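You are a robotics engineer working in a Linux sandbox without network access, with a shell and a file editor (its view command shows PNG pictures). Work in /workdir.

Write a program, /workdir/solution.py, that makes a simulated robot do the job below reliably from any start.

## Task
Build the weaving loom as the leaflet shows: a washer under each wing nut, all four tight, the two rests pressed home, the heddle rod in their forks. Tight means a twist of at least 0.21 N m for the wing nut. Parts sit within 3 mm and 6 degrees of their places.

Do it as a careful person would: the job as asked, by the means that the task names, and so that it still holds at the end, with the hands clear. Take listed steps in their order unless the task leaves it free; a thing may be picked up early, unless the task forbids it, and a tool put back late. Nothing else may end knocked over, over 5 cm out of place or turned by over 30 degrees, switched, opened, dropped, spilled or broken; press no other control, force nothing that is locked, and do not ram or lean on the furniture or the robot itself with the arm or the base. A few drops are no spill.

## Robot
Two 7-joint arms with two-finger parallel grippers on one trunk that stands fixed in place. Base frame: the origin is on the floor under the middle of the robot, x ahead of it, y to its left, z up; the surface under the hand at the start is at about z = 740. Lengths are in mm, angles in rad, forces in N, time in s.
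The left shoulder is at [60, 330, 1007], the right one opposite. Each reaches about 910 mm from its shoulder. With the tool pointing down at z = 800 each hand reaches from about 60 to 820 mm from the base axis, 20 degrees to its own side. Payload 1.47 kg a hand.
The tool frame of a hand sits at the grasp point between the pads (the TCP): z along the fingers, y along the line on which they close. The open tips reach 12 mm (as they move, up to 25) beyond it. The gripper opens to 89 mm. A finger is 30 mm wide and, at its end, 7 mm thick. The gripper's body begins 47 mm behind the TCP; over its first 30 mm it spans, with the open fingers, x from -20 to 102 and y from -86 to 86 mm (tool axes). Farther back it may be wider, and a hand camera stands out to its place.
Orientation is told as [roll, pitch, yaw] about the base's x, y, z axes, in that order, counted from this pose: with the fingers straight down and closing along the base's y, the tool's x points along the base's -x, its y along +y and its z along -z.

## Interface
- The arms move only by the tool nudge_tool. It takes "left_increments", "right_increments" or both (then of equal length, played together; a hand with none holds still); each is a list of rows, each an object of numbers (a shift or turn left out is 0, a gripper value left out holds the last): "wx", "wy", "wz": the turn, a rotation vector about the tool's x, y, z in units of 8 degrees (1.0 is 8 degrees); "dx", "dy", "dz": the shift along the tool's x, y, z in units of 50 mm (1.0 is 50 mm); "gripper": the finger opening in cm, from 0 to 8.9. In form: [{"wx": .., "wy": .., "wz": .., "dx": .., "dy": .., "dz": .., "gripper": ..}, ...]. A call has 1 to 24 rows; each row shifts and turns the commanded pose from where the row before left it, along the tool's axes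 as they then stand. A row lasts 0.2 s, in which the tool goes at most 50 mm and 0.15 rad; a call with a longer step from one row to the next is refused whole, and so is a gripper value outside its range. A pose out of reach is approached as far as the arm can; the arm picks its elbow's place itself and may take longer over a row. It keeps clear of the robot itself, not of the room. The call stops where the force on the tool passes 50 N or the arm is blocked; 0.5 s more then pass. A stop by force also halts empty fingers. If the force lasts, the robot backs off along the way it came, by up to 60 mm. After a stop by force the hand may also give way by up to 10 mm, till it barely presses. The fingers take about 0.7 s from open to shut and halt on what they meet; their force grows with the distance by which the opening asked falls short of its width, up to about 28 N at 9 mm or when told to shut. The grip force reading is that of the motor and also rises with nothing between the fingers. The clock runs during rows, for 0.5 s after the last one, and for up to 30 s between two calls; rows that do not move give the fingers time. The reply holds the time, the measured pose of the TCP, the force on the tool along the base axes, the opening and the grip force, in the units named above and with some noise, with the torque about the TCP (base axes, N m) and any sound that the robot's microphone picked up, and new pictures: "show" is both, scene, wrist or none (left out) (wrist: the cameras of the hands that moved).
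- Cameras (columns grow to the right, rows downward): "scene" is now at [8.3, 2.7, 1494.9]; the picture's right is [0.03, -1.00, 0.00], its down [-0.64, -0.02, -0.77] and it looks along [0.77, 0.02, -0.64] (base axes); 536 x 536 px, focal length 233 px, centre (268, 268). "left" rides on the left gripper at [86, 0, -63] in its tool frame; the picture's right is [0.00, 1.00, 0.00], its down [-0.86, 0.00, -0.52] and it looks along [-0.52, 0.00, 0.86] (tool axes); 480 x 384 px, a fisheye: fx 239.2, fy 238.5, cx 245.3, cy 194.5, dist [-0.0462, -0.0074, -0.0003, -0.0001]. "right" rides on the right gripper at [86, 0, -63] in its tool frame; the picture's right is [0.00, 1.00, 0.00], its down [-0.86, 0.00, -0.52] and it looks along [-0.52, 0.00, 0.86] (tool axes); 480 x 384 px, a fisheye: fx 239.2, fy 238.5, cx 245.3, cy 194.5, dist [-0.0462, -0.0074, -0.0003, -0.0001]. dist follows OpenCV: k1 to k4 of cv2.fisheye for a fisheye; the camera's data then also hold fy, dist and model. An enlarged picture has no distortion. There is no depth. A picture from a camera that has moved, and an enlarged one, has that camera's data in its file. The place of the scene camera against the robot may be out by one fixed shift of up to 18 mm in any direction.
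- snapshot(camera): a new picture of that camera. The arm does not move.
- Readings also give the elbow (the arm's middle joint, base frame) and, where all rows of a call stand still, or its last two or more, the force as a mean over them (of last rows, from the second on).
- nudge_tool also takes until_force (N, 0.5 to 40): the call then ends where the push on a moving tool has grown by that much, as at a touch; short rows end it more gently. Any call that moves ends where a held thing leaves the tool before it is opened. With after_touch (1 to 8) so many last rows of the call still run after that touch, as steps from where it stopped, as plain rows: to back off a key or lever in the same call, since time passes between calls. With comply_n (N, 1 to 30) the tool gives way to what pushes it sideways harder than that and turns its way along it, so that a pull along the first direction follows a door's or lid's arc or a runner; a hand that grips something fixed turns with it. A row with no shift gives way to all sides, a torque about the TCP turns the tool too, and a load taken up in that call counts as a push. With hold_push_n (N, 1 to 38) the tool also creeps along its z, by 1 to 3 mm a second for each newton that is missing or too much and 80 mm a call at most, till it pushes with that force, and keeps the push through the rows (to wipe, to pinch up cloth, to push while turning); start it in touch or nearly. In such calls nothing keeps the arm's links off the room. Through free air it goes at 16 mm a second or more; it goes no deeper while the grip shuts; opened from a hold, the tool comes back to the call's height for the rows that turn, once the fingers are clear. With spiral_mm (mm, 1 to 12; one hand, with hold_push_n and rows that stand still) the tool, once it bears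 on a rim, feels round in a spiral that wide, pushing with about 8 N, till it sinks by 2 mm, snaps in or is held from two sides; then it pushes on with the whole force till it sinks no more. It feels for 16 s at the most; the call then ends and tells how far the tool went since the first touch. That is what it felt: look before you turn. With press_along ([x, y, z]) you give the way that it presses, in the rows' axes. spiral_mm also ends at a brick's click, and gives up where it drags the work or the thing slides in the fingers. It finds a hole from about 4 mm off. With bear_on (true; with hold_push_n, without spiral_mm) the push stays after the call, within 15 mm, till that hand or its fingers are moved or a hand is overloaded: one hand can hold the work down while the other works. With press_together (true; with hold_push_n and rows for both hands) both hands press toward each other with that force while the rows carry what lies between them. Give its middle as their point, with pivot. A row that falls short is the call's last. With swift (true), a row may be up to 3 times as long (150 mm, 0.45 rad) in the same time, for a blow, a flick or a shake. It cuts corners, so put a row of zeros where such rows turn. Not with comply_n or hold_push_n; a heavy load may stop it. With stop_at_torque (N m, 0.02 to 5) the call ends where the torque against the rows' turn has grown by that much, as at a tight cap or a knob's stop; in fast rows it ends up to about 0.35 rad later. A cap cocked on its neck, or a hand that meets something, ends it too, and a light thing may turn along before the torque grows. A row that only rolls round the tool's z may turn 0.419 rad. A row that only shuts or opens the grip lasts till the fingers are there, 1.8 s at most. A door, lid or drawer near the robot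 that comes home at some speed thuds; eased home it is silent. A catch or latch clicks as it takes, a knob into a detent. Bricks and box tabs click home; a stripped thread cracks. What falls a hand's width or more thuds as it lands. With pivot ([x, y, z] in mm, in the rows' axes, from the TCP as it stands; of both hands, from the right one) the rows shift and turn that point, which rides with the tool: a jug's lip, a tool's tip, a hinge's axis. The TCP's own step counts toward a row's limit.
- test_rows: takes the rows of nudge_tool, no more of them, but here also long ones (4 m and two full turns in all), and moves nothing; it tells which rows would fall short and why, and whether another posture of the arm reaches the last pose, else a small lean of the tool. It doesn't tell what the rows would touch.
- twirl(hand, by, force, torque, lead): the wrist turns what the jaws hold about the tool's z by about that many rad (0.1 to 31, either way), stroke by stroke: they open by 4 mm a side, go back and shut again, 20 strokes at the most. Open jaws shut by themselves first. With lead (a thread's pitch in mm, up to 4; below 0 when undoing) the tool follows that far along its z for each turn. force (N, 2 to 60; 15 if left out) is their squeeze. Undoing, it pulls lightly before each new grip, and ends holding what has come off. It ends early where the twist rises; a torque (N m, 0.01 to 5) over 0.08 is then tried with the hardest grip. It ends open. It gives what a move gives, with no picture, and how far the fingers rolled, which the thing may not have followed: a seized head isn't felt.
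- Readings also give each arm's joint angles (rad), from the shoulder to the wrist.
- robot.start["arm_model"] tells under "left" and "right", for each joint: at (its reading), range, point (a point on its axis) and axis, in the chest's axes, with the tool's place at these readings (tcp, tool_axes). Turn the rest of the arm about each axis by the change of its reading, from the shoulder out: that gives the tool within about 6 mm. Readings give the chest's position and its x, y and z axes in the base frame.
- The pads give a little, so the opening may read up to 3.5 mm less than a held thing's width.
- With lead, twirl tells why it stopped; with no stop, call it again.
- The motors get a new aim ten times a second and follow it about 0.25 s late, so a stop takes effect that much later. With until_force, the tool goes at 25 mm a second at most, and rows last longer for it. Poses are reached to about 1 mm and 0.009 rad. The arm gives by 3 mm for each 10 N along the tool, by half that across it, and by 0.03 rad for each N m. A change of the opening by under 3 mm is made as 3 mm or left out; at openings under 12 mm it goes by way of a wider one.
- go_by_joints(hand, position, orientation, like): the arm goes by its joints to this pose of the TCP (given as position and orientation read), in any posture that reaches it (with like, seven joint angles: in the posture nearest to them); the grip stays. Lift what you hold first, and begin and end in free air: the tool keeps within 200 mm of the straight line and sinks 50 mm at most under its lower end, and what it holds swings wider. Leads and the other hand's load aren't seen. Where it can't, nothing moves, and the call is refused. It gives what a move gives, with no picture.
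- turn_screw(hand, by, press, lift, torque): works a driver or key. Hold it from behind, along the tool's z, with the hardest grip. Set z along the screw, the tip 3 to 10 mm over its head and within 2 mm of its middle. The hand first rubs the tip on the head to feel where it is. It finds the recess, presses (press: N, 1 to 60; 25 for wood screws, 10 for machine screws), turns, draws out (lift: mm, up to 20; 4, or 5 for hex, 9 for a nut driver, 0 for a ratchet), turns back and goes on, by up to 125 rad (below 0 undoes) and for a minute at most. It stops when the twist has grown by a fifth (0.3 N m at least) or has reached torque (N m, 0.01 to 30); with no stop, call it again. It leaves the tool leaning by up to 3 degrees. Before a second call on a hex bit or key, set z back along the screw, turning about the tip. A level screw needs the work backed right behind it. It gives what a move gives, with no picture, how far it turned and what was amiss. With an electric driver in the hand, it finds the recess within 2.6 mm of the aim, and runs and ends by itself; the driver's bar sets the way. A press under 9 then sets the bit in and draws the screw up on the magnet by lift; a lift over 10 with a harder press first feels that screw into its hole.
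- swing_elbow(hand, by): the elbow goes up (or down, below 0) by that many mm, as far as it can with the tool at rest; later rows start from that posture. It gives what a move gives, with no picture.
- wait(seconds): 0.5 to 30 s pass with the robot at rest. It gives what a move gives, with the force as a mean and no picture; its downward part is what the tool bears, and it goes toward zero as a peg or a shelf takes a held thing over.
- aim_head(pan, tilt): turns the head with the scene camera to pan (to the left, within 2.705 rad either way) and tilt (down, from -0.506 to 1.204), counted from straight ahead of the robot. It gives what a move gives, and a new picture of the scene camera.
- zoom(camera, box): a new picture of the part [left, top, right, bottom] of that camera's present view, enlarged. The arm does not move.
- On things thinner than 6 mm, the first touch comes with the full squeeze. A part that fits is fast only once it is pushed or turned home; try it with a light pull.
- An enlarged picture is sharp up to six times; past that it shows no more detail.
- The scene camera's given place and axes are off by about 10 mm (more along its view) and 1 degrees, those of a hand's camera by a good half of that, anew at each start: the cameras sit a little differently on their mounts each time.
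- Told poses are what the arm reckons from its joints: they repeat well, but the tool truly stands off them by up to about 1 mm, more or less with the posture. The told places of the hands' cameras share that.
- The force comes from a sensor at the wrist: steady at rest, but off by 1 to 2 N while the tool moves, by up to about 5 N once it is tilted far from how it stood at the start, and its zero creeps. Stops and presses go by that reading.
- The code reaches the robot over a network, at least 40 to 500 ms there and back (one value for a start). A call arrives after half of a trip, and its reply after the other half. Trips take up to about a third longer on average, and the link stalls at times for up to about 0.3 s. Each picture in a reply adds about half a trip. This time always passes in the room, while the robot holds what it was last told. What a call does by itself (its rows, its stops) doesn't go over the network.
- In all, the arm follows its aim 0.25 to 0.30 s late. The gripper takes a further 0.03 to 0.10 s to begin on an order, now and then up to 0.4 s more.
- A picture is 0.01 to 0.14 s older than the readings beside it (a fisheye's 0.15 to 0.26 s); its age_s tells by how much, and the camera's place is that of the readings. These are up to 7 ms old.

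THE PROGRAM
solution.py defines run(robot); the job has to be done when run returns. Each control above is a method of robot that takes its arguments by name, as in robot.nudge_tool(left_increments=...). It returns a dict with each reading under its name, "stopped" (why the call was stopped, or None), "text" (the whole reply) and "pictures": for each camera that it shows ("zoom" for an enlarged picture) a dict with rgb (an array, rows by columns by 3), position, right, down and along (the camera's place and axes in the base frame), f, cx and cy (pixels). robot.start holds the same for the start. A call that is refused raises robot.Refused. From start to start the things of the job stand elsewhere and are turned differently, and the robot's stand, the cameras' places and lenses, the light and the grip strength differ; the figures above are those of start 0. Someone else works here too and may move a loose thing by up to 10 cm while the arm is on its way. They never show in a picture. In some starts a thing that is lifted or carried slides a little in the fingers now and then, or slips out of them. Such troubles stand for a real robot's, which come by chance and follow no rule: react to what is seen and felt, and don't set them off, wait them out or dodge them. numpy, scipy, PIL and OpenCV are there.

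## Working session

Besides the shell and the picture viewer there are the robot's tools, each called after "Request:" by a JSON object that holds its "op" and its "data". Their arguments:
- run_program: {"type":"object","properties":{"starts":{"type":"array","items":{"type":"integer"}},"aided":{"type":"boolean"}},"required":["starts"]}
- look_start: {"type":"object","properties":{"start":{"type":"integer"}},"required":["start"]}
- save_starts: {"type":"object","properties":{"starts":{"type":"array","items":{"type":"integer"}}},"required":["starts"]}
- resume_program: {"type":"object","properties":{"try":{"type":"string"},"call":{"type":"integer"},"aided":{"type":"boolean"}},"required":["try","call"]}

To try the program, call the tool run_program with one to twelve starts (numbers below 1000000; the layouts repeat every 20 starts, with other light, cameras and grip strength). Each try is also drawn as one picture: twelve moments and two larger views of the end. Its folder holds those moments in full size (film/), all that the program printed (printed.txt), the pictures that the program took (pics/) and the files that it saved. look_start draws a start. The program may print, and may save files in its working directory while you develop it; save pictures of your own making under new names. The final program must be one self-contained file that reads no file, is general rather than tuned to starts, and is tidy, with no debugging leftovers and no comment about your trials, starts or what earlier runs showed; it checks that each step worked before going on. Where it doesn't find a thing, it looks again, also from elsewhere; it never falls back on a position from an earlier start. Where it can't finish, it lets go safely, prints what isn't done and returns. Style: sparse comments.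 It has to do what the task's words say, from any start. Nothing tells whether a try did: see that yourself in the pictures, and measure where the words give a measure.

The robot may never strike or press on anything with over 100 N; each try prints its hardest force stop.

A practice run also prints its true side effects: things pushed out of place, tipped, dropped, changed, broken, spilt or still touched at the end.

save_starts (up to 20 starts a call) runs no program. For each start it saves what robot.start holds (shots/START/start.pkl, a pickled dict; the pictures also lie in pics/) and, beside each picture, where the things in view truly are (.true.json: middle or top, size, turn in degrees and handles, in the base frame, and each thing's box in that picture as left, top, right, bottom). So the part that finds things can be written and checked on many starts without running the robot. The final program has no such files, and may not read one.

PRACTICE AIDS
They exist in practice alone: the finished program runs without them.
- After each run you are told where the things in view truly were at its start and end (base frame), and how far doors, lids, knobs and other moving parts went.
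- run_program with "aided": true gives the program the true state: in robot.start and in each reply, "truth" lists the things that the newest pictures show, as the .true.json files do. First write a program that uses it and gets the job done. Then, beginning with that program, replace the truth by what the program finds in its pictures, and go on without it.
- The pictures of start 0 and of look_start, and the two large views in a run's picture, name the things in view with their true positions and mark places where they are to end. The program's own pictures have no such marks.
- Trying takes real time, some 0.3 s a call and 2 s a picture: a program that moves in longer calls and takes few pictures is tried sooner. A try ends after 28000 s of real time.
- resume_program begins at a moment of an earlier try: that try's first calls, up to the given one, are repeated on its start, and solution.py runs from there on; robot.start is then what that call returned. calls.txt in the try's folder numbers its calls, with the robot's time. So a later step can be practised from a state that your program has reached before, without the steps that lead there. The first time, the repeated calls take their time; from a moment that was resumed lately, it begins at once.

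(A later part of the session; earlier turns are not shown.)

```bash
cd /workdir; ls; wc -l geom.py parts.py see.py bench.py hand.py plan.py work.py job.py dev.py prog.py dry.py; cat mk.sh build.sh; cat prog.py
```

```text
__pycache__
base.py
bench.py
build.sh
cal1.py
cal2.py
cal3.py
cal4.py
cal5.py
dev.py
devfit.py
devview.py
dry.py
ed.py
fing.py
fit_nut.py
fit_rest.py
geom.py
hand.py
job.py
kin.py
lg
mk.sh
mont.py
old
parts.py
pics
plan.py
prog.py
runs
see.py
shots
showlog.py
solution.py
start0
t_arm.py
t_aud.py
t_aud2.py
t_cal.py
t_col.py
t_d.py
t_det.py
t_mos.py
t_nut.py
t_pin.py
t_plan.py
t_prof.py
t_ref.py
t_refit.py
t_reg.py
t_roll.py
t_show.py
t_sight.py
tmp
work.py
   326 geom.py
   118 parts.py
   139 see.py
   213 bench.py
   316 hand.py
   257 plan.py
   281 work.py
   483 job.py
   151 dev.py
    11 prog.py
   105 dry.py
  2400 total
#!/bin/bash
./build.sh geom.py parts.py see.py bench.py hand.py plan.py work.py job.py dev.py ${1:-prog.py} && python3 -m py_compile solution.py && (python3 -m pyflakes solution.py 2>/dev/null | grep -v 'redefinition\|imported but' | head)
#!/bin/bash
# usage: build.sh files...  -> solution.py
cat "$@" | grep -v '^from \(geom\|work\|bench\|parts\|hand\|see\|job\|plan\) import' > solution.py

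def main(robot):
    j = D.job = Loom(robot)
    for k, (words, step, *slot) in enumerate(j.steps()):
        say('STEP', k, words)
        D.verbose = 'tighten' in words or 'press' in words
        try: j.persist(step, *slot)
        except Trouble: sys.stdout.write('failed to ' + words); j.free_hands(); break
        save(k)
        if 'tighten' in words or 'rest' in words or 'run down' in words: truth(j.busy[0], 'nut|rail|beam|rest', 300)
    for h in j.busy: j.park(h)
```

```bash
cd /workdir; cat geom.py parts.py
```

```text
from copy import copy
import numpy as np
import cv2
from scipy.spatial import ConvexHull
from scipy.spatial.transform import Rotation as Rot

X, Y, UP = np.eye(3)


class Trouble(Exception):
    pass


class Lost(Trouble):
    pass


class Refusal(Trouble):
    pass


def unit(v):
    v = np.asarray(v, float)
    return v / (np.linalg.norm(v, axis=-1, keepdims=True) + 1e-12)


def turn(vec):
    return Rot.from_rotvec(vec).as_matrix()


def rz(a):
    return turn([0, 0, a])


def yaw_of(T):
    return np.arctan2(T[1, 0], T[0, 0])


def heading(along):
    """Level axes with x that way."""
    return rz(np.arctan2(along[1], along[0]))


def angle_of(R):
    return np.arccos(np.clip((np.trace(R) - 1) / 2, -1, 1))


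def frame(R=None, p=(0, 0, 0)):
    T = np.eye(4)
    if R is not None:
        T[:3, :3] = R
    T[:3, 3] = p
    return T


def shifted(T, by):
    return frame(T[:3, :3], T[:3, 3] + by)


def inv(T):
    return frame(T[:3, :3].T, -T[:3, :3].T @ T[:3, 3])


def apply(T, P):
    return np.asarray(P, float) @ T[:3, :3].T + T[:3, 3]


def wrap(a, period=2 * np.pi):
    return (a + period / 2) % period - period / 2


def box(x, y, z):
    return np.array([[a, b, c] for a in x for b in y for c in z], float)


def ring(r, z, x=0.0, y=0.0, n=32):
    a = np.arange(n) * 2 * np.pi / n
    return np.stack([x + r * np.cos(a), y + r * np.sin(a), np.full(n, float(z))], 1)


def lathe(profile, x=0.0, y=0.0, n=32):
    return np.vstack([ring(r, z, x, y, n) for r, z in profile])


def prism(outline_xz, half_y):
    return np.array([[x, s * half_y, z] for x, z in outline_xz for s in (-1, 1)], float)


class Shape:
    """A union of convex parts, with the rims of its holes as extra edges."""

    def __init__(self, parts, rims=(), tint=None, only=None):
        self.tint, self.only = tint, only
        self.parts = [np.asarray(p, float) for p in parts]
        self.planes, edges, n1, n2, owner = [], [], [], [], []
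        first = 0
        for k, p in enumerate(self.parts):
            hull = ConvexHull(p)
            eq = hull.equations
            self.planes.append(eq[np.unique(eq.round(5), axis=0, return_index=True)[1]])
            for f, (tri, near) in enumerate(zip(hull.simplices, hull.neighbors)):
                for c, g in enumerate(near):
                    if g > f and eq[f, :3] @ eq[g, :3] < 0.9999:
                        edges.append(first + np.delete(tri, c))
                        n1.append(eq[f, :3]), n2.append(eq[g, :3]), owner.append(k)
            first += len(p)
        for pts, normal in rims:
            for i in range(len(pts)):
                edges.append([first + i, first + (i + 1) % len(pts)])
                n1.append(normal), n2.append(normal), owner.append(-1)
            first += len(pts)
        self.V = np.vstack(self.parts + [pts for pts, _ in rims])
        self.E, self.owner = np.array(edges), np.array(owner)
        self.n1, self.n2 = np.array(n1, float), np.array(n2, float)
        self.sharp = ((self.n1 * self.n2).sum(1) < 0.8) | (self.owner < 0)
        self.centres = np.array([p.mean(0) for p in self.parts] + [np.zeros(3)])

    def blocks(self, eye, P, reach=1.0, grow=-0.03):
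        """Which of the lines from eye to P, cut off at that share of their length, pass through it."""
        hit = np.zeros(len(P), bool)
        for eq in self.planes:
            start = eq[:, :3] @ eye + eq[:, 3] - grow
            rate = (P - eye) @ eq[:, :3].T
            t = -start / np.where(np.abs(rate) < 1e-9, 1e-9, rate)
            enter = np.where(rate < 0, t, 0).max(1)
            leave = np.where(rate >= 0, t, reach).min(1)
            hit |= enter < np.minimum(leave, reach)
        return hit

    def surface(self, spacing):
        """Points on its sharp edges and over its faces."""
        rng, points = np.random.default_rng(0), [self.V]
        for a, b in self.V[self.E[self.sharp]]:
            points.append(np.linspace(a, b, int(np.linalg.norm(b - a) / spacing * 2) + 2))
        for part in self.parts:
            corners = part[ConvexHull(part).simplices]
            area = np.linalg.norm(np.cross(corners[:, 1] - corners[:, 0], corners[:, 2] - corners[:, 0]), axis=1) / 2
            faces = rng.choice(len(area), int(area.sum() / spacing ** 2), p=area / area.sum())
            points.append(np.einsum('ni,nij->nj', rng.dirichlet([1, 1, 1], len(faces)), corners[faces]))
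        return np.vstack(points)

    def gap(self, P):
        """A lower bound on the distance of each point from it; below 0 inside."""
        return np.min([(P @ eq[:, :3].T + eq[:, 3]).max(1) for eq in self.planes], 0)


class View:
    """A picture with its camera; fix is the camera's true pose in its told frame."""

    def __init__(self, pic, fix=np.eye(4), cast=(0, 0)):
        self.rgb, self.cast = np.asarray(pic['rgb']), cast
        axes = np.stack([pic['right'], pic['down'], pic['along']], 1)
        self.told = frame(Rot.from_matrix(axes).as_matrix(), pic['position'])
        self.T = self.told @ fix
        self.f = np.array([pic['f'], pic.get('fy', pic['f'])])
        self.c = np.array([pic['cx'], pic['cy']]) - 0.5
        self.k = np.asarray(pic['dist']) if pic.get('model') == 'fisheye' else None
        self.size = np.array(self.rgb.shape[1::-1])
        self.smooth = cv2.GaussianBlur(self.rgb.astype(np.float32), (0, 0), 0.8)
        self.hidden_by, self.margin = [], 1.5

    def behind(self, things):
        """The same view, told that these things may hide others."""
        view = copy(self)
        view.hidden_by = self.hidden_by + [(t.kind.shape, t.T) for t in things]
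        return view

    def hues(self, uv):
        """Red over green and green over blue at these pixels, as logarithms, less those of the board."""
        return -np.diff(np.log(sample(self.smooth, uv) + 6), axis=-1) - self.cast

    def bend(self, t):
        return t * (1 + sum(k * t ** (2 * i + 2) for i, k in enumerate(self.k)))

    def pixels(self, Q):
        if self.k is None:
            return self.c + self.f * Q[..., :2] / np.maximum(Q[..., 2:], 1e-3)
        r = np.linalg.norm(Q[..., :2], axis=-1, keepdims=True) + 1e-9
        return self.c + self.f * Q[..., :2] / r * self.bend(np.minimum(np.arctan2(r, Q[..., 2:]), 1.5))

    def project(self, P):
        return self.pixels(apply(inv(self.T), P))

    def rays(self, uv):
        q = (np.asarray(uv, float) - self.c) / self.f
        if self.k is not None:
            r = np.linalg.norm(q, axis=-1, keepdims=True) + 1e-9
            t = np.linspace(0, 1.5, 300)
            q = q / r * np.tan(np.interp(r, self.bend(t), t))
        return unit(np.concatenate([q, np.ones_like(q[..., :1])], -1)) @ self.T[:3, :3].T

    def on_plane(self, uv, z):
        d = self.rays(uv)
        return self.T[:3, 3] + d * (z - self.T[2, 3]) / np.minimum(d[..., 2:], -1e-3)

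    def inside(self, uv, margin=2):
        return ((uv > margin) & (uv < self.size - 1 - margin)).all(-1)

    def sees(self, P):
        ok, eye = self.inside(self.project(P)), self.T[:3, 3]
        for k, (shape, T) in enumerate(self.hidden_by):
            back, ends = inv(T), P + 3 * (k > 0) * unit(eye - P)
            ok &= ~shape.blocks(apply(back, eye), apply(back, ends), grow=self.margin)
        return ok

    def scale(self, P):
        """Pixels per mm at P."""
        q = apply(inv(self.T), P)
        return self.f[0] / (q[2] if self.k is None else np.linalg.norm(q))


def sample(image, uv):
    flat = uv.reshape(-1, 2).astype(np.float32)
    rows = np.zeros((-(-len(flat) // 1024) * 1024, 2), np.float32)
    rows[:len(flat)] = flat
    out = cv2.remap(image, rows.reshape(-1, 1024, 2), None, cv2.INTER_LINEAR, borderMode=cv2.BORDER_REPLICATE)
    return out.reshape(len(rows), -1)[:len(flat)].reshape(uv.shape[:-1] + image.shape[2:])


def edge_points(view, shape, T, step=5.0, creases=True):
    """Points on the edges of the shape that the view shows: edge, share along it, picture normal, on the outline."""
    eye = apply(inv(T), view.T[:3, 3])
    A, B = shape.V[shape.E[:, 0]], shape.V[shape.E[:, 1]]
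    to_eye = unit(eye - A)
    f1, f2 = (shape.n1 * to_eye).sum(1), (shape.n2 * to_eye).sum(1)
    border = (f1 > 0) != (f2 > 0)
    crease = shape.sharp & (np.minimum(f1, f2) > 0.2) & ((shape.owner < 0) | creases)
    e = np.flatnonzero(border | crease)
    length = np.linalg.norm(view.project(apply(T, A[e])) - view.project(apply(T, B[e])), axis=1)
    count = np.minimum(length, 1500) / step
    marks = np.cumsum(count)
    at = np.arange(0.5, marks[-1]) if len(e) else np.zeros(0)
    k = np.searchsorted(marks, at)
    e, t = e[k], 1 - (marks[k] - at) / count[k]
    P = A[e] + t[:, None] * (B[e] - A[e])
    raised = P + (shape.owner[e] < 0)[:, None] * shape.n1[e]
    keep = view.sees(apply(T, P)) & ~shape.blocks(eye, raised)
    e, t, P = e[keep], t[keep], P[keep]
    uv = view.project(apply(T, P))
    along = unit(view.project(apply(T, P + 0.1 * unit(B[e] - A[e]))) - uv)
    normal = np.stack([along[:, 1], -along[:, 0]], 1)
    outward = view.project(apply(T, P + 0.1 * unit(P - shape.centres[shape.owner[e]]))) - uv
    normal *= np.where((normal * outward).sum(1) < 0, -1, 1)[:, None]
    outline = border[e] & ~shape.blocks(eye, P, reach=3.0)
    keep = np.ones(len(P), bool) if shape.only is None else shape.only(P, outline)
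    return e[keep], t[keep], P[keep], uv[keep], normal[keep], outline[keep]


def find_edges(view, uv, normal, outline, reach, tint=None):
    """The offset along each normal to the picture's edge, and that edge's weight."""
    s = np.arange(-reach - 1.5, reach + 1.51, 0.5)
    along = np.stack([-normal[:, 1], normal[:, 0]], 1)
    at = uv[:, None, None] + s[None, :, None, None] * normal[:, None, None] \
        + np.array([-1.5, 0, 1.5])[None, None, :, None] * along[:, None, None]
    colour = sample(view.smooth, at).mean(2)
    slope = np.linalg.norm(colour[:, 2:] - colour[:, :-2], axis=2)
    score = slope / (colour[:, 1:-1].mean(2) + 40)
    if tint is not None:
        level = tint(colour)
        fall = np.pad(level[:, :-4] - level[:, 4:], ((0, 0), (1, 1)), 'edge')
        score = np.where(outline[:, None], score * np.clip(fall / 0.15, 0.02, 1), score)
    s = s[1:-1]
    peak = (slope[:, 1:-1] >= slope[:, :-2]) & (slope[:, 1:-1] > slope[:, 2:])
    best = (np.sqrt(score[:, 1:-1]) * peak * np.exp(-0.5 * (s[1:-1] / reach) ** 2)).argmax(1) + 1
    i = np.arange(len(uv))
    a, b, c = slope[i, best - 1], slope[i, best], slope[i, best + 1]
    shift = np.clip(0.25 * (a - c) / np.minimum(a - 2 * b + c, -1e-6), -0.5, 0.5)
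    weight = np.clip((score[i, best] - 0.02) / 0.1, 0, 1) * peak[i, best - 1]
    return s[best] + shift, weight


def warm(c):
    return np.log((c[..., 0] + 8) / (c[..., 2] + 8))


def dark(c):
    return -np.log(c.mean(-1) + 8)


def nudged(T, x):
    """T shifted by x[:3] (mm) and turned about its own origin by x[3:6] (0.01 rad), both in the outer axes."""
    return frame(turn(np.asarray(x[3:6]) / 100) @ T[:3, :3], T[:3, 3] + x[:3])


def fit(place, spread, reach, step=4.0, rounds=6, tinted=1.0):
    """Fits x, which starts at 0 with that spread, so that the shapes of place(x) meet the pictures' edges.

    place(x) lists (view, shape, pose); tinted is the share of the rounds that heed the shapes' colours.
    Returns x and the share of the edges that were met.
    """
    spread = np.maximum(np.asarray(spread, float), 1e-4)
    x = np.zeros(len(spread))
    met = 0.0
    for done in np.minimum(np.arange(rounds) / max(rounds - 2, 1), 1):
        found, total = [], 0.0
        for k, (view, shape, T) in enumerate(place(x)):
            P, uv, normal, outline = edge_points(view, shape, T, step)[2:]
            if len(P) < 4:
                continue
            wide = np.clip(reach * view.scale(apply(T, P.mean(0))), 2, 70) ** (1 - done) * 2 ** done
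            offset, weight = find_edges(view, uv, normal, outline, wide, shape.tint if done < 1.01 * tinted else None)
            share = np.where(outline, 1.0, 0.5)
            found.append((k, P, uv + offset[:, None] * normal, normal, weight * share, np.full(len(P), wide / 4)))
            total += share.sum()
        if not found:
            return x, 0.0
        weight, width = (np.concatenate([f[i] for f in found]) for i in (4, 5))

        def misses(x):
            items = place(x)
            return np.concatenate([((items[k][0].project(apply(items[k][2], P)) - at) * normal).sum(1)
                                   for k, P, at, normal, _, _ in found])

        r, x0 = misses(x), x.copy()
        J = np.stack([(misses(x + 1e-2 * e) - r) / 1e-2 for e in np.eye(len(x))], 1)
        for _ in range(6):
            now = r + J @ (x - x0)
            w = weight / (1 + (now / width) ** 2) / (3 * width) ** 2
            x = x - np.linalg.solve(J.T @ (w[:, None] * J) + np.diag(spread ** -2), J.T @ (w * now) + x / spread ** 2)
        met = (np.minimum(3 * weight, 1) * np.where(weight > 0, 1, 0) * (np.abs(r + J @ (x - x0)) < 1.3)).sum() / len(weight)
    return x, met


def refine(views, shape, T, spread, reach, **how):
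    x, met = fit(lambda x: [(v, shape, nudged(T, x)) for v in views], spread, reach, **how)
    return nudged(T, x), met
from geom import *

TABLE_Z, BOARD_Z = 740.0, 749.0
QUARTER, HALF = frame(rz(np.pi / 2)), frame(rz(np.pi))


def tip_depth(opening):
    """How far the finger tips reach beyond the TCP."""
    return np.sqrt(55 ** 2 - (opening / 2 - 8.94) ** 2) - 29.6


def finger_parts(opening):
    def plate(half, end, radius, y0, y1):
        arc = np.linspace(0, np.pi / 2, 5)
        edge = [(s * (half - radius + radius * np.cos(t)), radius * (np.sin(t) - 1) - end) for s in (-1, 1) for t in arc]
        return np.array([[x, y, z] for x, z in edge + [(-half, -38.4), (half, -38.4)] for y in (y0, y1)])

    one = [plate(15.92, 0, 3.84, 2.05, 6.94), plate(14.47, 1.37, 2.26, 0, 2.05), plate(7.83, 7.93, 5.84, 6.94, 13.96)]
    return [(p + [0, opening / 2, tip_depth(opening)]) * [1, s, 1] for p in one for s in (1, -1)]


def finger_shape(opening):
    return Shape(finger_parts(opening), tint=dark, only=lambda P, outline: outline & (P[:, 2] > tip_depth(opening) - 32))


def hand_boxes(opening):
    """Boxes (x, y and z ranges, tool axes) that hold the hand."""
    half, tip = opening / 2, tip_depth(opening)
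    boxes = [((-21, 38), (-48, 48), (-75, -47)), ((-38, 38), (-48, 48), (-150, -75)),
             ((-20, 20), (-46 - 0.45 * opening, 46 + 0.45 * opening), (-80, -42)),
             ((70, 104), (-17, 17), (-88, -47)), ((20, 86), (-8, 8), (-110, -62))]
    for s in (1, -1):
        for x, y, z in ((16, (half, half + 7), (tip - 39, tip)), (8, (half + 7, half + 14), (tip - 39, tip - 8)),
                        (16, (half, half + 24), (-50, tip - 38))):
            boxes.append(((-x, x), tuple(sorted(s * np.array(y))), z))
    return np.array(boxes, float)


BOARD = Shape([box((-180, 180), (-440, 440), (-9, 0))], tint=lambda c: -warm(c))
STRIP_Y = -245.0
HOLDER_HOLES = np.array([(x + s, -385.0, 14) for x in (-105, 5) for s in (-12, 12)])
FIXTURES = Shape([box((x - 26, x + 26), (-399, -371), (0, 14)) for x in (-105, 5)]
                 + [box((-145, 85), (STRIP_Y - 4.75, STRIP_Y + 4.75), (0, 8))],
                 [(ring(3.6, z, x, y), UP) for x, y, z in HOLDER_HOLES], warm)

STUD_X, HOLE_X, PEG_X = 118.0, 92.0, 12.0
RAIL_H, BEAM_H, STUD_TOP, WASHER_H = 20.0, 16.0, 48.0, 1.6
ALONG_X = frame(turn([0, np.pi / 2, 0]))
WING = np.array([(5.2, 0.9), (12.1, 5.2), (15.9, 12.2), (14.5, 17.4), (9.9, 16.9), (5.0, 7.5)])
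PRONG = np.array([(5.5, 22), (20, 22), (20, 38), (10, 38), (5.5, 33)])
NUT_TIP = 12.2

STUD = Shape([lathe([(3, RAIL_H - STUD_TOP), (3, -1), (2, 0)], n=20)], only=lambda P, outline: outline)
RAIL = Shape([box((-140, 140), (-16, 16), (0, RAIL_H))] + [STUD.V + [x, 0, STUD_TOP] for x in (-STUD_X, STUD_X)],
             [(ring(3.1, RAIL_H - 0.9, x), UP) for x in (-PEG_X, PEG_X)], warm)
BEAM = Shape([box((-110, 110), (-15, 15), (0, BEAM_H)), box((-55, 55), (-5.5, 5.5), (BEAM_H, 24))],
             [(ring(3.5, BEAM_H, x), UP) for x in (-HOLE_X, HOLE_X)], warm,
             lambda P, outline: (P[:, 2] < BEAM_H + 0.1) & ((np.abs(P[:, 0]) > 60) | (np.abs(P[:, 1]) > 10)))
WASHER = Shape([lathe([(9.03, 0), (9.03, WASHER_H)], n=24)], [(ring(3.33, WASHER_H, n=24), UP)])
NUT = Shape([lathe([(7.2, 0), (6.05, 8)], n=28), prism(WING, 1.25), prism(WING * [-1, 1], 1.25)],
            [(ring(4.2, 0, n=24), -UP)], tint=warm)
REST = Shape([box((-20, 20), (-8, 8), (0, 23)), prism(PRONG, 8), prism(PRONG * [-1, 1], 8)]
             + [lathe([(2.2, -12), (2.9, -11), (2.9, 0)], x, n=16) for x in (-PEG_X, PEG_X)], tint=warm,
             only=lambda P, outline: outline | (np.abs(P[:, 2] - 22.5) > 0.6) | (np.abs(P[:, 0]) < 5.5))
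ROD = Shape([apply(ALONG_X, lathe([(r - 0.8, -h), (r, 0.8 - h), (r, h - 0.8), (r - 0.8, h)], n=24))
             for r, h in ((11, 82), (5, 107))], tint=warm)


def ramp(x, low, high):
    return np.clip((x - low) / (high - low), 0, 1)


def brass(h):
    return ramp(h[..., 1] - h[..., 0], 0.2, 0.42)


def light_wood(h):
    return ramp(h.sum(-1), 0.45, 0.65) * ramp(h[..., 1] - h[..., 0], 0, 0.06) * (1 - brass(h))


def dark_wood(h):
    return ramp(h[..., 0], 0.21, 0.32) * ramp(h[..., 0] - h[..., 1], -0.07, -0.01)


class Kind:
    def __init__(self, name, shape, colour, count, spacing):
        self.name, self.shape, self.colour, self.count = name, shape, colour, count
        self.points = shape.surface(spacing)
        self.size = np.ptp(shape.V, axis=0)
        self.middle = shape.V.min(0) + self.size / 2
        self.radius = np.linalg.norm(shape.V - self.middle, axis=1).max()


rail = Kind('rail', RAIL, light_wood, 2, 4.5)
beam = Kind('beam', BEAM, dark_wood, 2, 4.5)
rod = Kind('heddle rod', ROD, dark_wood, 1, 4.0)
washer = Kind('washer', WASHER, None, 4, 2.5)
nut = Kind('wing nut', NUT, brass, 4, 2.0)
rest = Kind('rest', REST, light_wood, 2, 3.0)
holders = Kind('holders', FIXTURES, light_wood, 1, 3.0)


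class Thing:
    def __init__(self, kind, T, built=False):
        self.kind, self.T, self.built = kind, T, built
        self.studied, self.fast = False, False
        self.slot = self.offset = None

    @property
    def middle(self):
        return apply(self.T, self.kind.middle)

    @property
    def points(self):
        return apply(self.T, self.kind.points)

    def gap(self, P):
        return self.kind.shape.gap(apply(inv(self.T), np.reshape(P, (-1, 3))))
```

```bash
cd /workdir; cat job.py
```

```text
from work import *

BEAM_TOP = RAIL_H + BEAM_H
CORNERS = np.array([(s * HOLE_X, t * STUD_X, STUD_TOP) for s in (1, -1) for t in (1, -1)])
PLACES = [(kind, slot) for kind in (rail, beam, washer, nut, rest, rod) for slot in range(kind.count)]
AROUND_NUT, PINCH_Z = 42, 10.5 + tip_depth(2.5)
SEATED, TIGHT = 0.07, 0.3


def any_way(place):
    return [(0.0, frame(rz(a), place)) for a in np.arange(12) * np.pi / 6]


def upright(thing):
    return thing.T[2, 2] > 0.98


class Frame(Worker):
    """Keeps track of what is built. The site has the rails along its y; slots count from far to near and from left to right."""

    site = checked = None

    def mounted(self, kind, slot):
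        return next((t for t in self.bench.all(kind, built=True) if t.slot == slot), None)

    def built(self):
        return [t for t in self.bench.things[1:] if t.built]

    def mount(self, thing, slot):
        thing.built, thing.slot = True, slot
        thing.offset = inv(self.place(thing.kind, slot)) @ thing.T

    def stud_tops(self):
        return np.array([top for side in (0, 1) for top in
                         sorted(apply(self.mounted(rail, side).T, [(s * STUD_X, 0, STUD_TOP) for s in (1, -1)]), key=lambda p: -p[1])])

    def place(self, kind, slot):
        """Where a part belongs, as the rails lie now."""
        if kind is rail:
            return self.site @ frame(p=(HOLE_X, -HOLE_X)[slot] * X) @ QUARTER
        if kind is rest:
            return self.mounted(rail, slot).T @ frame(p=RAIL_H * UP)
        tops = self.stud_tops()
        if kind in (washer, nut):
            return frame(p=tops[slot] + (BEAM_TOP + WASHER_H * (kind is nut) - STUD_TOP) * UP)
        a, b = tops[[slot, slot + 2]] if kind is beam else (tops[:2].mean(0), tops[2:].mean(0))
        return frame(heading(a - b), (a + b) / 2 + (RAIL_H + 28 * (kind is rod) - STUD_TOP) * UP)

    def follow_rails(self, poses):
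        """Puts the rails at these poses, and the site and all that is built on them to suit."""
        for side, T in enumerate(poses):
            self.mounted(rail, side).T = T
        tops = self.stud_tops()
        self.site = frame(heading(tops[0] - tops[1]), np.r_[tops[:2, :2].mean(0), BOARD_Z]) @ inv(QUARTER) @ frame(p=-HOLE_X * X)
        for t in self.built():
            t.T = t.T if t.kind is rail else self.place(t.kind, t.slot) @ t.offset

    def refit(self, views, point, reach=4.0, around=45):
        """Moves the rails to suit these views of what lies around the point, the last view most closely."""
        rails = [self.mounted(rail, side).T for side in (0, 1)]
        rails = [frame(rz(yaw_of(T)), np.r_[T[:2, 3], BOARD_Z]) for T in rails]
        centre, axes = frame(p=point), self.site[:3, :3]
        shares = [(T[:3, 3] - point) @ axes[:, 0] / (2 * HOLE_X) for T in rails]
        near = self.bench.near(point, around + 45)
        parts = [t for t in near if t in self.built() and t.kind is not nut and t.gap(point)[0] < around]
        sights = [[v.behind([t for t in near if t is not own]) for v in views] for own in parts]
        askew = [(v.tool - views[-1].tool)[:3, 1] for v in views]

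        def move(x):
            whole = nudged(centre, np.r_[x[:3], 0, 0, x[3]]) @ inv(centre)
            self.follow_rails([whole @ nudged(T, share * np.r_[axes[:, :2] @ x[4:6], 0, 0, x[6]]) for T, share in zip(rails, shares)])

        def place(x):
            move(x)
            play = {beam: np.r_[x[8:10], 0], washer: np.r_[x[10:12], 0]}
            return [(v, t.kind.shape, shifted(t.T, play.get(t.kind, 0) + x[7] * by))
                    for t, sight in zip(parts, sights) for v, by in zip(sight, askew)]

        loose = 0.4 if len(self.bench.all(beam, built=True)) == 2 else reach
        best, most = np.zeros(12), 0.45
        for wide, tinted in ((reach, 0.6), (reach, 0), (3 * reach, 0.6)):
            x, met = fit(place, [wide, wide, 1.2, 0.4 * wide, loose, wide, loose, 0.7, 0.6, 0.6, 0.3, 0.3], wide, rounds=8, tinted=tinted)
            best, most = (x, met) if met > most + 0.05 else (best, most)
            if most > 0.7:
                break
        move(best)
        if not best.any():
            raise Lost('the frame is not where it was')

    def gauge(self, views, kind, slot):
        """The pose of a part at that place in these views, or None if they show none."""
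        known, home = self.mounted(kind, slot), self.place(kind, slot)
        if kind is nut:
            starts, spread, reach = [lifted(home, 2) @ frame(rz(a)) for a in np.arange(6) * np.pi / 6], [0.3, 0.3, 3, 0, 0, 20], 3
        elif kind is rest:
            starts, spread, reach = [lifted(home, h) for h in (0, 4, 8)], [0.5, 0.5, 3, 1, 1, 1], 2
        else:
            starts, spread, reach = [known.T if kind is rail else home], [0.7, 0.7, 0.5, 0, 0, 0.3], 1.5
        T, met = max((self.bench.fit(views, Thing(kind, T), spread, reach, [known], rounds=8, tinted=0) for T in starts), key=lambda f: f[1])
        if kind is nut:
            met = np.sqrt(met * np.mean([agreement(view, Thing(nut, T), []) for view in views]))
        return T if met > 0.35 else None

    def covered(self, thing):
        return any(t.middle[2] > thing.middle[2] + 1 and t.gap(thing.points).min() < 2 for t in self.built())

    def audit(self):
        """Looks straight down on the rails: measures them and sees what is on them; gives the parts that are gone."""
        tops = self.stud_tops()
        spots = [tops[0], tops[:2].mean(0), tops[1], tops[3], tops[2:].mean(0), tops[2]]
        spots = spots if len(self.built()) >= PLACES.index((rest, 0)) else [spots[k] for k in (0, 2, 3, 5)]
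        stands = {hand: [hand.eye_pose(spot, (0, 0.5, -0.5)[self.surveys % 3], 135) for spot in spots] for hand in self.hands}
        hand = max(self.hands, key=lambda h: min(h.arm.slack(T) for T in stands[h]))
        self.go(hand, hand.above(stands[hand][0], 0), opening=89)
        views = []
        for spot, stand in zip(spots, stands[hand]):
            hand.insist(hand.move(hand.above(stand, 0), pause=2))
            views.append(hand.look(spot - 20 * UP, 42))
        self.refit(views, self.site[:3, 3], 4, 200)
        gone = [t for t in self.built() if not t.fast and not self.covered(t) and self.gauge(views, t.kind, t.slot) is None]
        self.bench.things = [t for t in self.bench.things if t not in gone]
        for kind, slot in PLACES[2:]:
            if not self.mounted(kind, slot) and all(self.mounted(*place) for place in PLACES[:PLACES.index((kind, 0))]):
                T = self.gauge(views, kind, slot)
                if T is not None:
                    self.bench.things.append(Thing(kind, T))
                    self.mount(self.bench.things[-1], slot)
        self.checked = len(self.built())
        return gone

    def check(self):
        for thing in self.audit():
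            raise Lost(f'a {thing.kind.name} is not in its place')

    def find_frame(self, views):
        """Finds the rails under the beams anew, wherever the frame was pushed."""
        kept, self.bench.things = self.bench.things, self.bench.things[:1]
        found = self.bench.search(views, rail, 2, self.site[:2, 3] - 270, (540, 540))
        self.bench.things = kept
        if len(found) < 2:
            raise Lost('the frame is not in sight')
        found.sort(key=lambda t: -t.middle @ self.site[:3, 0])
        self.follow_rails([nearer_way(t.T, self.mounted(rail, side).T) for side, t in enumerate(found)])
        self.refit(views, self.site[:3, 3], 5, 200)

    def take_stock(self, views):
        self.checked = None
        self.bench.things = [t for t in self.bench.things if t.built]
        if self.bench.all(beam):
            try:
                self.refit(views, self.site[:3, 3], 5, 200)
            except Lost:
                self.find_frame(views)
        else:
            for thing in self.built():
                thing.T, met = self.bench.fit(views, thing, [4, 4, 0.3, 0.1, 0.1, 2], 4)
                thing.built = met > 0.5
        if len(self.bench.all(rail, built=True)) == 2:
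            self.audit()
        super().take_stock(views)


class Loom(Frame):
    """The steps of the job."""

    def begin(self):
        def cost(site):
            x, y = (site[:3, 3] - self.bench.board[:3, 3])[:2]
            blocking = sum(self.in_the_way(t, site) for t in self.bench.things[1:])
            return 0.4 * max(20 - self.slack_at(apply(site, CORNERS)), 0) + blocking + abs(x + 55) / 50 + abs(y - 30) / 200

        self.prepare()
        sites = (self.bench.board @ frame(p=[x, y, 0]) for x in (-68, -62, -55) for y in range(-20, 150, 10))
        self.site = self.first_site = min(sites, key=cost)

    def slack_at(self, tops):
        tools = frames(pointing(0), tops + 35 * UP)
        return np.max([hand.arm.slack(tools) for hand in self.hands], 0).min()

    def in_the_way(self, thing, site):
        return (not thing.built and thing.kind is not rail
                and (np.abs(apply(inv(site), thing.points)[:, :2]) < [HOLE_X + 24, 146]).all(1).any())

    def lay_rail(self):
        """Lays a rail, or first clears one thing out of its way."""
        for kind in {t.kind for t in self.bench.things if self.in_the_way(t, self.site)}:
            self.loose(kind)
        blocking = [t for t in self.bench.things if self.in_the_way(t, self.site)]
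        slots = [side for side in (0, 1) if not self.mounted(rail, side)]
        if blocking:
            return self.put_aside(blocking[0])
        if len(self.loose(rail)) < len(slots):
            raise Lost('a rail is missing')
        options = []
        for thing, side in product(self.loose(rail), slots):
            place = Thing(rail, self.place(rail, side))
            if all(place.gap(t.points).min() > 5 for t in self.bench.all(rail) if t is not thing):
                carry = self.planner.carries(thing, thing.T, either_way(place.T), GRIPS[rail])
                options.append((carry.cost if carry else 99, thing, side))
        if not options:
            return self.put_aside(min(self.loose(rail), key=lambda t: t.middle[0]))
        _, thing, side = min(options, key=lambda o: o[0])
        self.put(self.fetch(rail, either_way(self.place(rail, side)), suits=lambda t: t is thing), 0.35)
        self.mount(thing, side)
        self.site = nearer_way(thing.T, self.place(rail, side)) @ inv(self.place(rail, side)) @ self.site
        self.checked = None

    def correction(self):
        """How the near rail has to move for the frame to be square and within reach; None if it is."""
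        near, framed = self.mounted(rail, 1).T, len(self.bench.all(beam, built=True)) == 2
        off = (apply(inv(self.site), self.stud_tops()) - CORNERS)[2:]
        if framed and self.slack_at(self.stud_tops()) < 3:
            return frame(p=self.first_site[:3, 3] - self.site[:3, 3])
        if framed and abs(off[:, 1].mean()) > 3 and not any(t.fast for t in self.built()):
            return frame(p=-off[:, 1].mean() * self.site[:3, 1])
        if not framed and (abs(off[:, 1].mean()) > 1.8 or np.abs(off[:, 0]).max() > 1.3):
            return nearer_way(self.place(rail, 1), near) @ inv(near)
        return None

    def slide_rail(self):
        thing, change, self.checked = self.mounted(rail, 1), self.correction(), None
        carry = self.planner.carries(thing, thing.T, [(0, thing.T)], GRIPS[rail])
        carry = carry and self.approach(carry)
        if carry and self.clasp(carry):
            hand, start = carry.hand, thing.T
            self.regard(hand)
            tool = change @ carry.tool @ carry.grasp @ inv(hand.grasp)
            tool = frame(rz(yaw_of(tool @ inv(hand.pose))) @ hand.pose[:3, :3], np.r_[tool[:2, 3], hand.pose[2, 3]])
            hand.insist(hand.move(tool, step=1 + np.linalg.norm(tool - hand.pose) / 20, pause=1))
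            hand.settle(tool, 0.3, STUD_X)
            self.let_go(hand, carry.release)
            if self.bench.all(beam, built=True):
                along = self.site[:3, 0] * ((thing.T - start)[:3, 3] @ self.site[:3, 0])
                self.follow_rails([shifted(self.mounted(rail, 0).T, along), thing.T])

    def sight_stud(self, hand, corner, last):
        """Measures a stud from two sides, turning the wrist in between and at last to that angle, and then the load."""
        top, views = self.stud_tops()[corner], []
        for angle in (last - 1.45 * np.sign(last), last):
            hand.insist(hand.follow(hand.wound(angle), pause=2))
            views.append(hand.look(top - 10 * UP, 24))
        self.refit(views, top)
        self.regard(hand)
        return views

    def set_in(self, thing, slot):
        """Looks whether a part that was let go is in its place, and counts it as built if so."""
        hand, thing.T = self.busy[0], nearer_way(self.place(thing.kind, slot), thing.T)
        self.mount(thing, slot)
        if self.gauge(self.pictures_of(hand, thing), thing.kind, slot) is None:
            thing.built = False
            raise Lost(f'a {thing.kind.name} is not in its place')

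    def lay_beam(self, end):
        carry = self.fetch(beam, either_way(self.place(beam, end)))
        hand, entry = carry.hand, STUD_TOP - RAIL_H

        def tool():
            return nearer_way(self.place(beam, end), carry.goal) @ inv(hand.grasp)

        for _ in range(3):
            self.go(hand, hand.above(shifted(tool(), (-90, 90)[end] * self.site[:3, 1]), entry + 60))
            self.regard(hand)
            tops = self.stud_tops()[[end, end + 2]]
            self.refit([hand.look(top - 10 * UP, 30) for top in tops], tops.mean(0), 3, HOLE_X)
            hand.insist(hand.move(lifted(tool(), entry + 22)))
            self.line_up(hand, tool(), entry + 3, 0.3, step=10)
            if self.ease_in(hand, lifted(tool(), entry - 7), 2, 4) and self.lower(hand, tool(), 1.0, force=7) < 6:
                self.let_go(hand, carry.release, 70)
                return self.set_in(carry.thing, end)
            self.rise(hand, entry + 20)
        raise Trouble('a beam does not go onto its studs')

    def put_washer(self, corner):
        carry = self.fetch(washer, any_way(self.stud_tops()[corner] - 6 * UP))
        hand, thing = carry.hand, carry.thing
        for _ in range(3):
            self.go(hand, hand.above(carry.goal @ inv(hand.grasp), 35))
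            self.sight_stud(hand, corner, hand.winding)
            tool = frame(rz(yaw_of(thing.T)), self.stud_tops()[corner]) @ inv(hand.grasp)
            self.line_up(hand, tool, 3, 0.3, step=10)
            if self.ease_in(hand, lifted(tool, -7), 3, 4.5):
                self.let_go(hand, carry.release, 30)
                return self.set_in(thing, corner)
            self.rise(hand, 25)
        raise Trouble('a washer does not go onto its stud')

    def start_nut(self, corner):
        """Sets a wing nut on the stud and screws it on, or first stands one on its foot."""
        goals = any_way(self.stud_tops()[corner])
        if not self.planner.cheapest(self.loose(nut, upright), lambda thing: goals, [NUT_WINGS]):
            return self.put(self.fetch(nut, self.planner.upright_goals()))
        carry = self.fetch(nut, goals, [NUT_WINGS], upright)
        hand, thing = carry.hand, carry.thing
        for _ in range(3):
            self.go(hand, hand.above(carry.goal @ inv(carry.grasp), 30))
            if self.gauge(self.sight_stud(hand, corner, 1.8)[1:], washer, corner) is None:
                raise Lost('a washer is not in its place')
            if np.linalg.norm(hand.grasp[:2, 3]) > 2 or not upright(thing):
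                raise Trouble('a wing nut has slid in the fingers')
            tool = shifted(hand.aim, self.stud_tops()[corner] - apply(hand.aim, hand.grasp[:3, 3]))
            self.line_up(hand, tool, 2.5, 0.3, step=10)
            if self.ease_in(hand, lifted(tool, -5), 3, 3):
                hand.load = None
                self.mount(thing, corner)
                return self.screw_on(corner, hand)
            self.rise(hand, 25)
        raise Trouble('a wing nut does not go onto its stud')

    def pinch_nut(self, corner):
        """Takes a nut on its stud by the wings."""
        thing = self.mounted(nut, corner)
        tool = frame(pointing(0), self.place(nut, corner)[:3, 3] + PINCH_Z * UP)
        hand = max(self.hands, key=lambda h: min(h.arm.slack(tool), 40) + 20 * (h in self.busy))
        self.go(hand, hand.above(tool, 35), opening=AROUND_NUT)
        views = []
        for angle in (0.3, 1.8):
            hand.insist(hand.follow(hand.wound(angle), pause=2))
            views.append(hand.look(thing.middle, 26))
        self.refit(views, thing.middle, 3)
        T = self.gauge(views, nut, corner)
        if T is None:
            raise Lost('a wing nut is not to be seen on its stud')
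        thing.T = frame(rz(yaw_of(T)), np.r_[self.stud_tops()[corner][:2], T[2, 3]])
        hand.insist(hand.follow(hand.rolled(-wrap(yaw_of(T) - yaw_of(hand.aim) + 0.6, np.pi) + 0.6), pause=1))
        tool = frame(hand.aim[:3, :3], thing.T[:3, 3] + PINCH_Z * UP)
        self.line_up(hand, tool, 20)
        if self.lower(hand, tool) > 2:
            raise Trouble('the hand does not get around a wing nut')
        hand.grip(0)
        return hand

    def grip_anew(self, hand, axis, height):
        """Lets go of the wings, goes back by half a turn if the wrist has room for that, and pinches them again."""
        hand.aim = hand.pose
        back = frame(rz(yaw_of(hand.pose)) @ np.diag([1, -1, -1]), np.r_[axis, height])
        count = 8 * (hand.winding < -0.3)
        poses = [hand.aim] + [back @ frame(rz(-np.pi * k / 8)) for k in range(count + 1)]
        hand.insist(hand.follow(poses, pause=2, openings={0: AROUND_NUT, len(poses) + 1: 0}))
        if not 1.5 < hand.opening < 4:
            raise Lost('the wings of a nut are not between the fingers')

    def screw_on(self, corner, hand=None):
        """Runs a nut down by half turns until it bears on the washer, and then tightens it."""
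        hand = hand or self.pinch_nut(corner)
        thing, axis, seat = self.mounted(nut, corner), self.stud_tops()[corner][:2], self.place(nut, corner)[2, 3]
        gap = min(thing.T[2, 3] - seat, 5.5)
        for _ in range(20):
            start = hand.winding
            stopped = hand.follow(hand.rolled(min(start + 2.8, np.pi), 0.41 if gap > 1.8 else 0.14), hold_push_n=4, stop_at_torque=SEATED)
            gap = max(gap - (start - hand.winding) / 6, 0)
            thing.T = frame(rz(yaw_of(hand.pose)), np.r_[axis, seat + gap])
            self.mount(thing, corner)
            self.grip_anew(hand, axis, seat + gap + PINCH_Z)
            if stopped and gap < 2.5 and self.tighten(hand):
                thing.T, thing.fast = frame(rz(yaw_of(hand.pose)), np.r_[axis, seat]), True
                self.mount(thing, corner)
                return self.let_go(hand, AROUND_NUT, 30)
        raise Trouble('a wing nut does not get tight')

    def tighten(self, hand):
        """Turns the pinched nut on while pressing the frame to the board; tells whether the twist rose as it should."""
        hand.follow([hand.aim] * 4, hold_push_n=20)
        stopped = hand.follow(hand.rolled(min(1.4, hand.winding + 2.8), 0.04), hold_push_n=20, stop_at_torque=TIGHT)
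        hand.aim = hand.pose
        return 'torque' in (stopped or '')

    def put_rest(self, side):
        carry = self.fetch(rest, either_way(lifted(self.place(rest, side), 3)))
        hand, thing = carry.hand, carry.thing

        def tool():
            return nearer_way(self.place(rest, side), carry.goal) @ inv(hand.grasp)

        for _ in range(3):
            self.go(hand, hand.above(tool(), 55))
            middle = self.place(rest, side)[:3, 3]
            self.refit([hand.look(middle, 35)], middle, 3)
            self.regard(hand)
            self.line_up(hand, tool(), 14.5, 0.35, step=10)
            if self.ease_in(hand, lifted(tool(), 8), 1.5, 6):
                self.lower(hand, tool(), force=15)
                self.mount(thing, side)
                self.let_go(hand, carry.release)
                return
            self.rise(hand, 30)
        raise Trouble('a rest does not go into its holes')

    def press_rest(self, side):
        thing, home = self.mounted(rest, side), self.place(rest, side)
        tool = frame(pointing(yaw_of(self.site)), home[:3, 3] + (38 + tip_depth(24)) * UP)
        hand = max(self.hands, key=lambda h: min(h.arm.slack(tool), 40) + 20 * (h in self.busy))
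        self.go(hand, hand.above(tool, 45), opening=24)
        self.line_up(hand, tool, 20)
        self.lower(hand, tool, 2)
        for force in (10, 20, 30, 38):
            hand.follow([hand.aim] * 8, hold_push_n=force)
            hand.aim = hand.pose
        self.rise(hand, 45)
        T = self.gauge(self.pictures_of(hand, thing), rest, side)
        if T is None:
            raise Lost('a rest is not in its place')
        thing.T, thing.fast = T, True
        self.mount(thing, side)

    def put_rod(self):
        carry = self.fetch(rod, either_way(self.place(rod, 0)))
        hand = carry.hand

        def tool():
            return nearer_way(self.place(rod, 0), carry.goal) @ inv(hand.grasp)

        self.go(hand, hand.above(shifted(tool(), -70 * self.site[:3, 1]), 60))
        self.regard(hand)
        middles = np.array([self.mounted(rest, side).middle for side in (0, 1)])
        self.refit([hand.look(middle, 36) for middle in middles], middles.mean(0), 3, HOLE_X)
        hand.insist(hand.move(lifted(tool(), 40)))
        self.line_up(hand, tool(), 18, 0.4, step=10)
        if not self.ease_in(hand, tool(), 2.5, 5):
            raise Trouble('the rod does not go into the forks')
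        self.let_go(hand, carry.release, 70)
        self.set_in(carry.thing, 0)

    def undone(self):
        """What is still to do, in order: words, step and its arguments."""
        if self.site is None:
            yield 'find the parts', self.begin
            return
        for side in range(2):
            if not self.mounted(rail, side):
                yield f'lay rail {side + 1}', self.lay_rail
        count = len(self.built())
        if len(self.bench.all(rail, built=True)) == 2:
            if self.checked is None or (count != self.checked and count in (2, 8, len(PLACES))):
                yield 'check the frame', self.check
            elif count == self.checked and self.correction() is not None:
                yield 'square the frame', self.slide_rail
        for end in range(2):
            if not self.mounted(beam, end):
                yield f'lay beam {end + 1}', self.lay_beam, end
        for corner in (0, 2, 1, 3):
            if not self.mounted(washer, corner):
                yield f'put on washer {corner + 1}', self.put_washer, corner
        for corner in range(4):
            if not self.mounted(nut, corner):
                yield f'screw on wing nut {corner + 1}', self.start_nut, corner
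            elif not self.mounted(nut, corner).fast:
                yield f'tighten wing nut {corner + 1}', self.screw_on, corner
        for side in range(2):
            if not self.mounted(rest, side):
                yield f'set in rest {side + 1}', self.put_rest, side
            elif not self.mounted(rest, side).fast:
                yield f'press home rest {side + 1}', self.press_rest, side
        if not self.mounted(rod, 0):
            yield 'lay the heddle rod in the forks', self.put_rod

    def free_hands(self):
        for hand in self.hands:
            if hand.load and not hand.load.built:
                self.put_back(hand)
            elif hand.pose[2, 3] < SWING_Z:
                self.let_go(hand, max(hand.opening + 5, AROUND_NUT * (hand.opening < 12)))

    def build(self):
        """Does step after step; after a mishap it puts down what it holds and looks at everything anew."""
        tries, upset = Counter(), False
        while True:
            words, step, *arguments = next(self.undone(), (None, None))
            stage = words, self.site is not None and len(self.built())
            tries[stage] += 1
            if step is None or tries[stage] > 11:
                return
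            try:
                if upset:
                    self.free_hands()
                    if self.site is not None:
                        self.survey()
                else:
                    step(*arguments)
                upset = False
            except Trouble as trouble:
                print(trouble)
                upset = True
```

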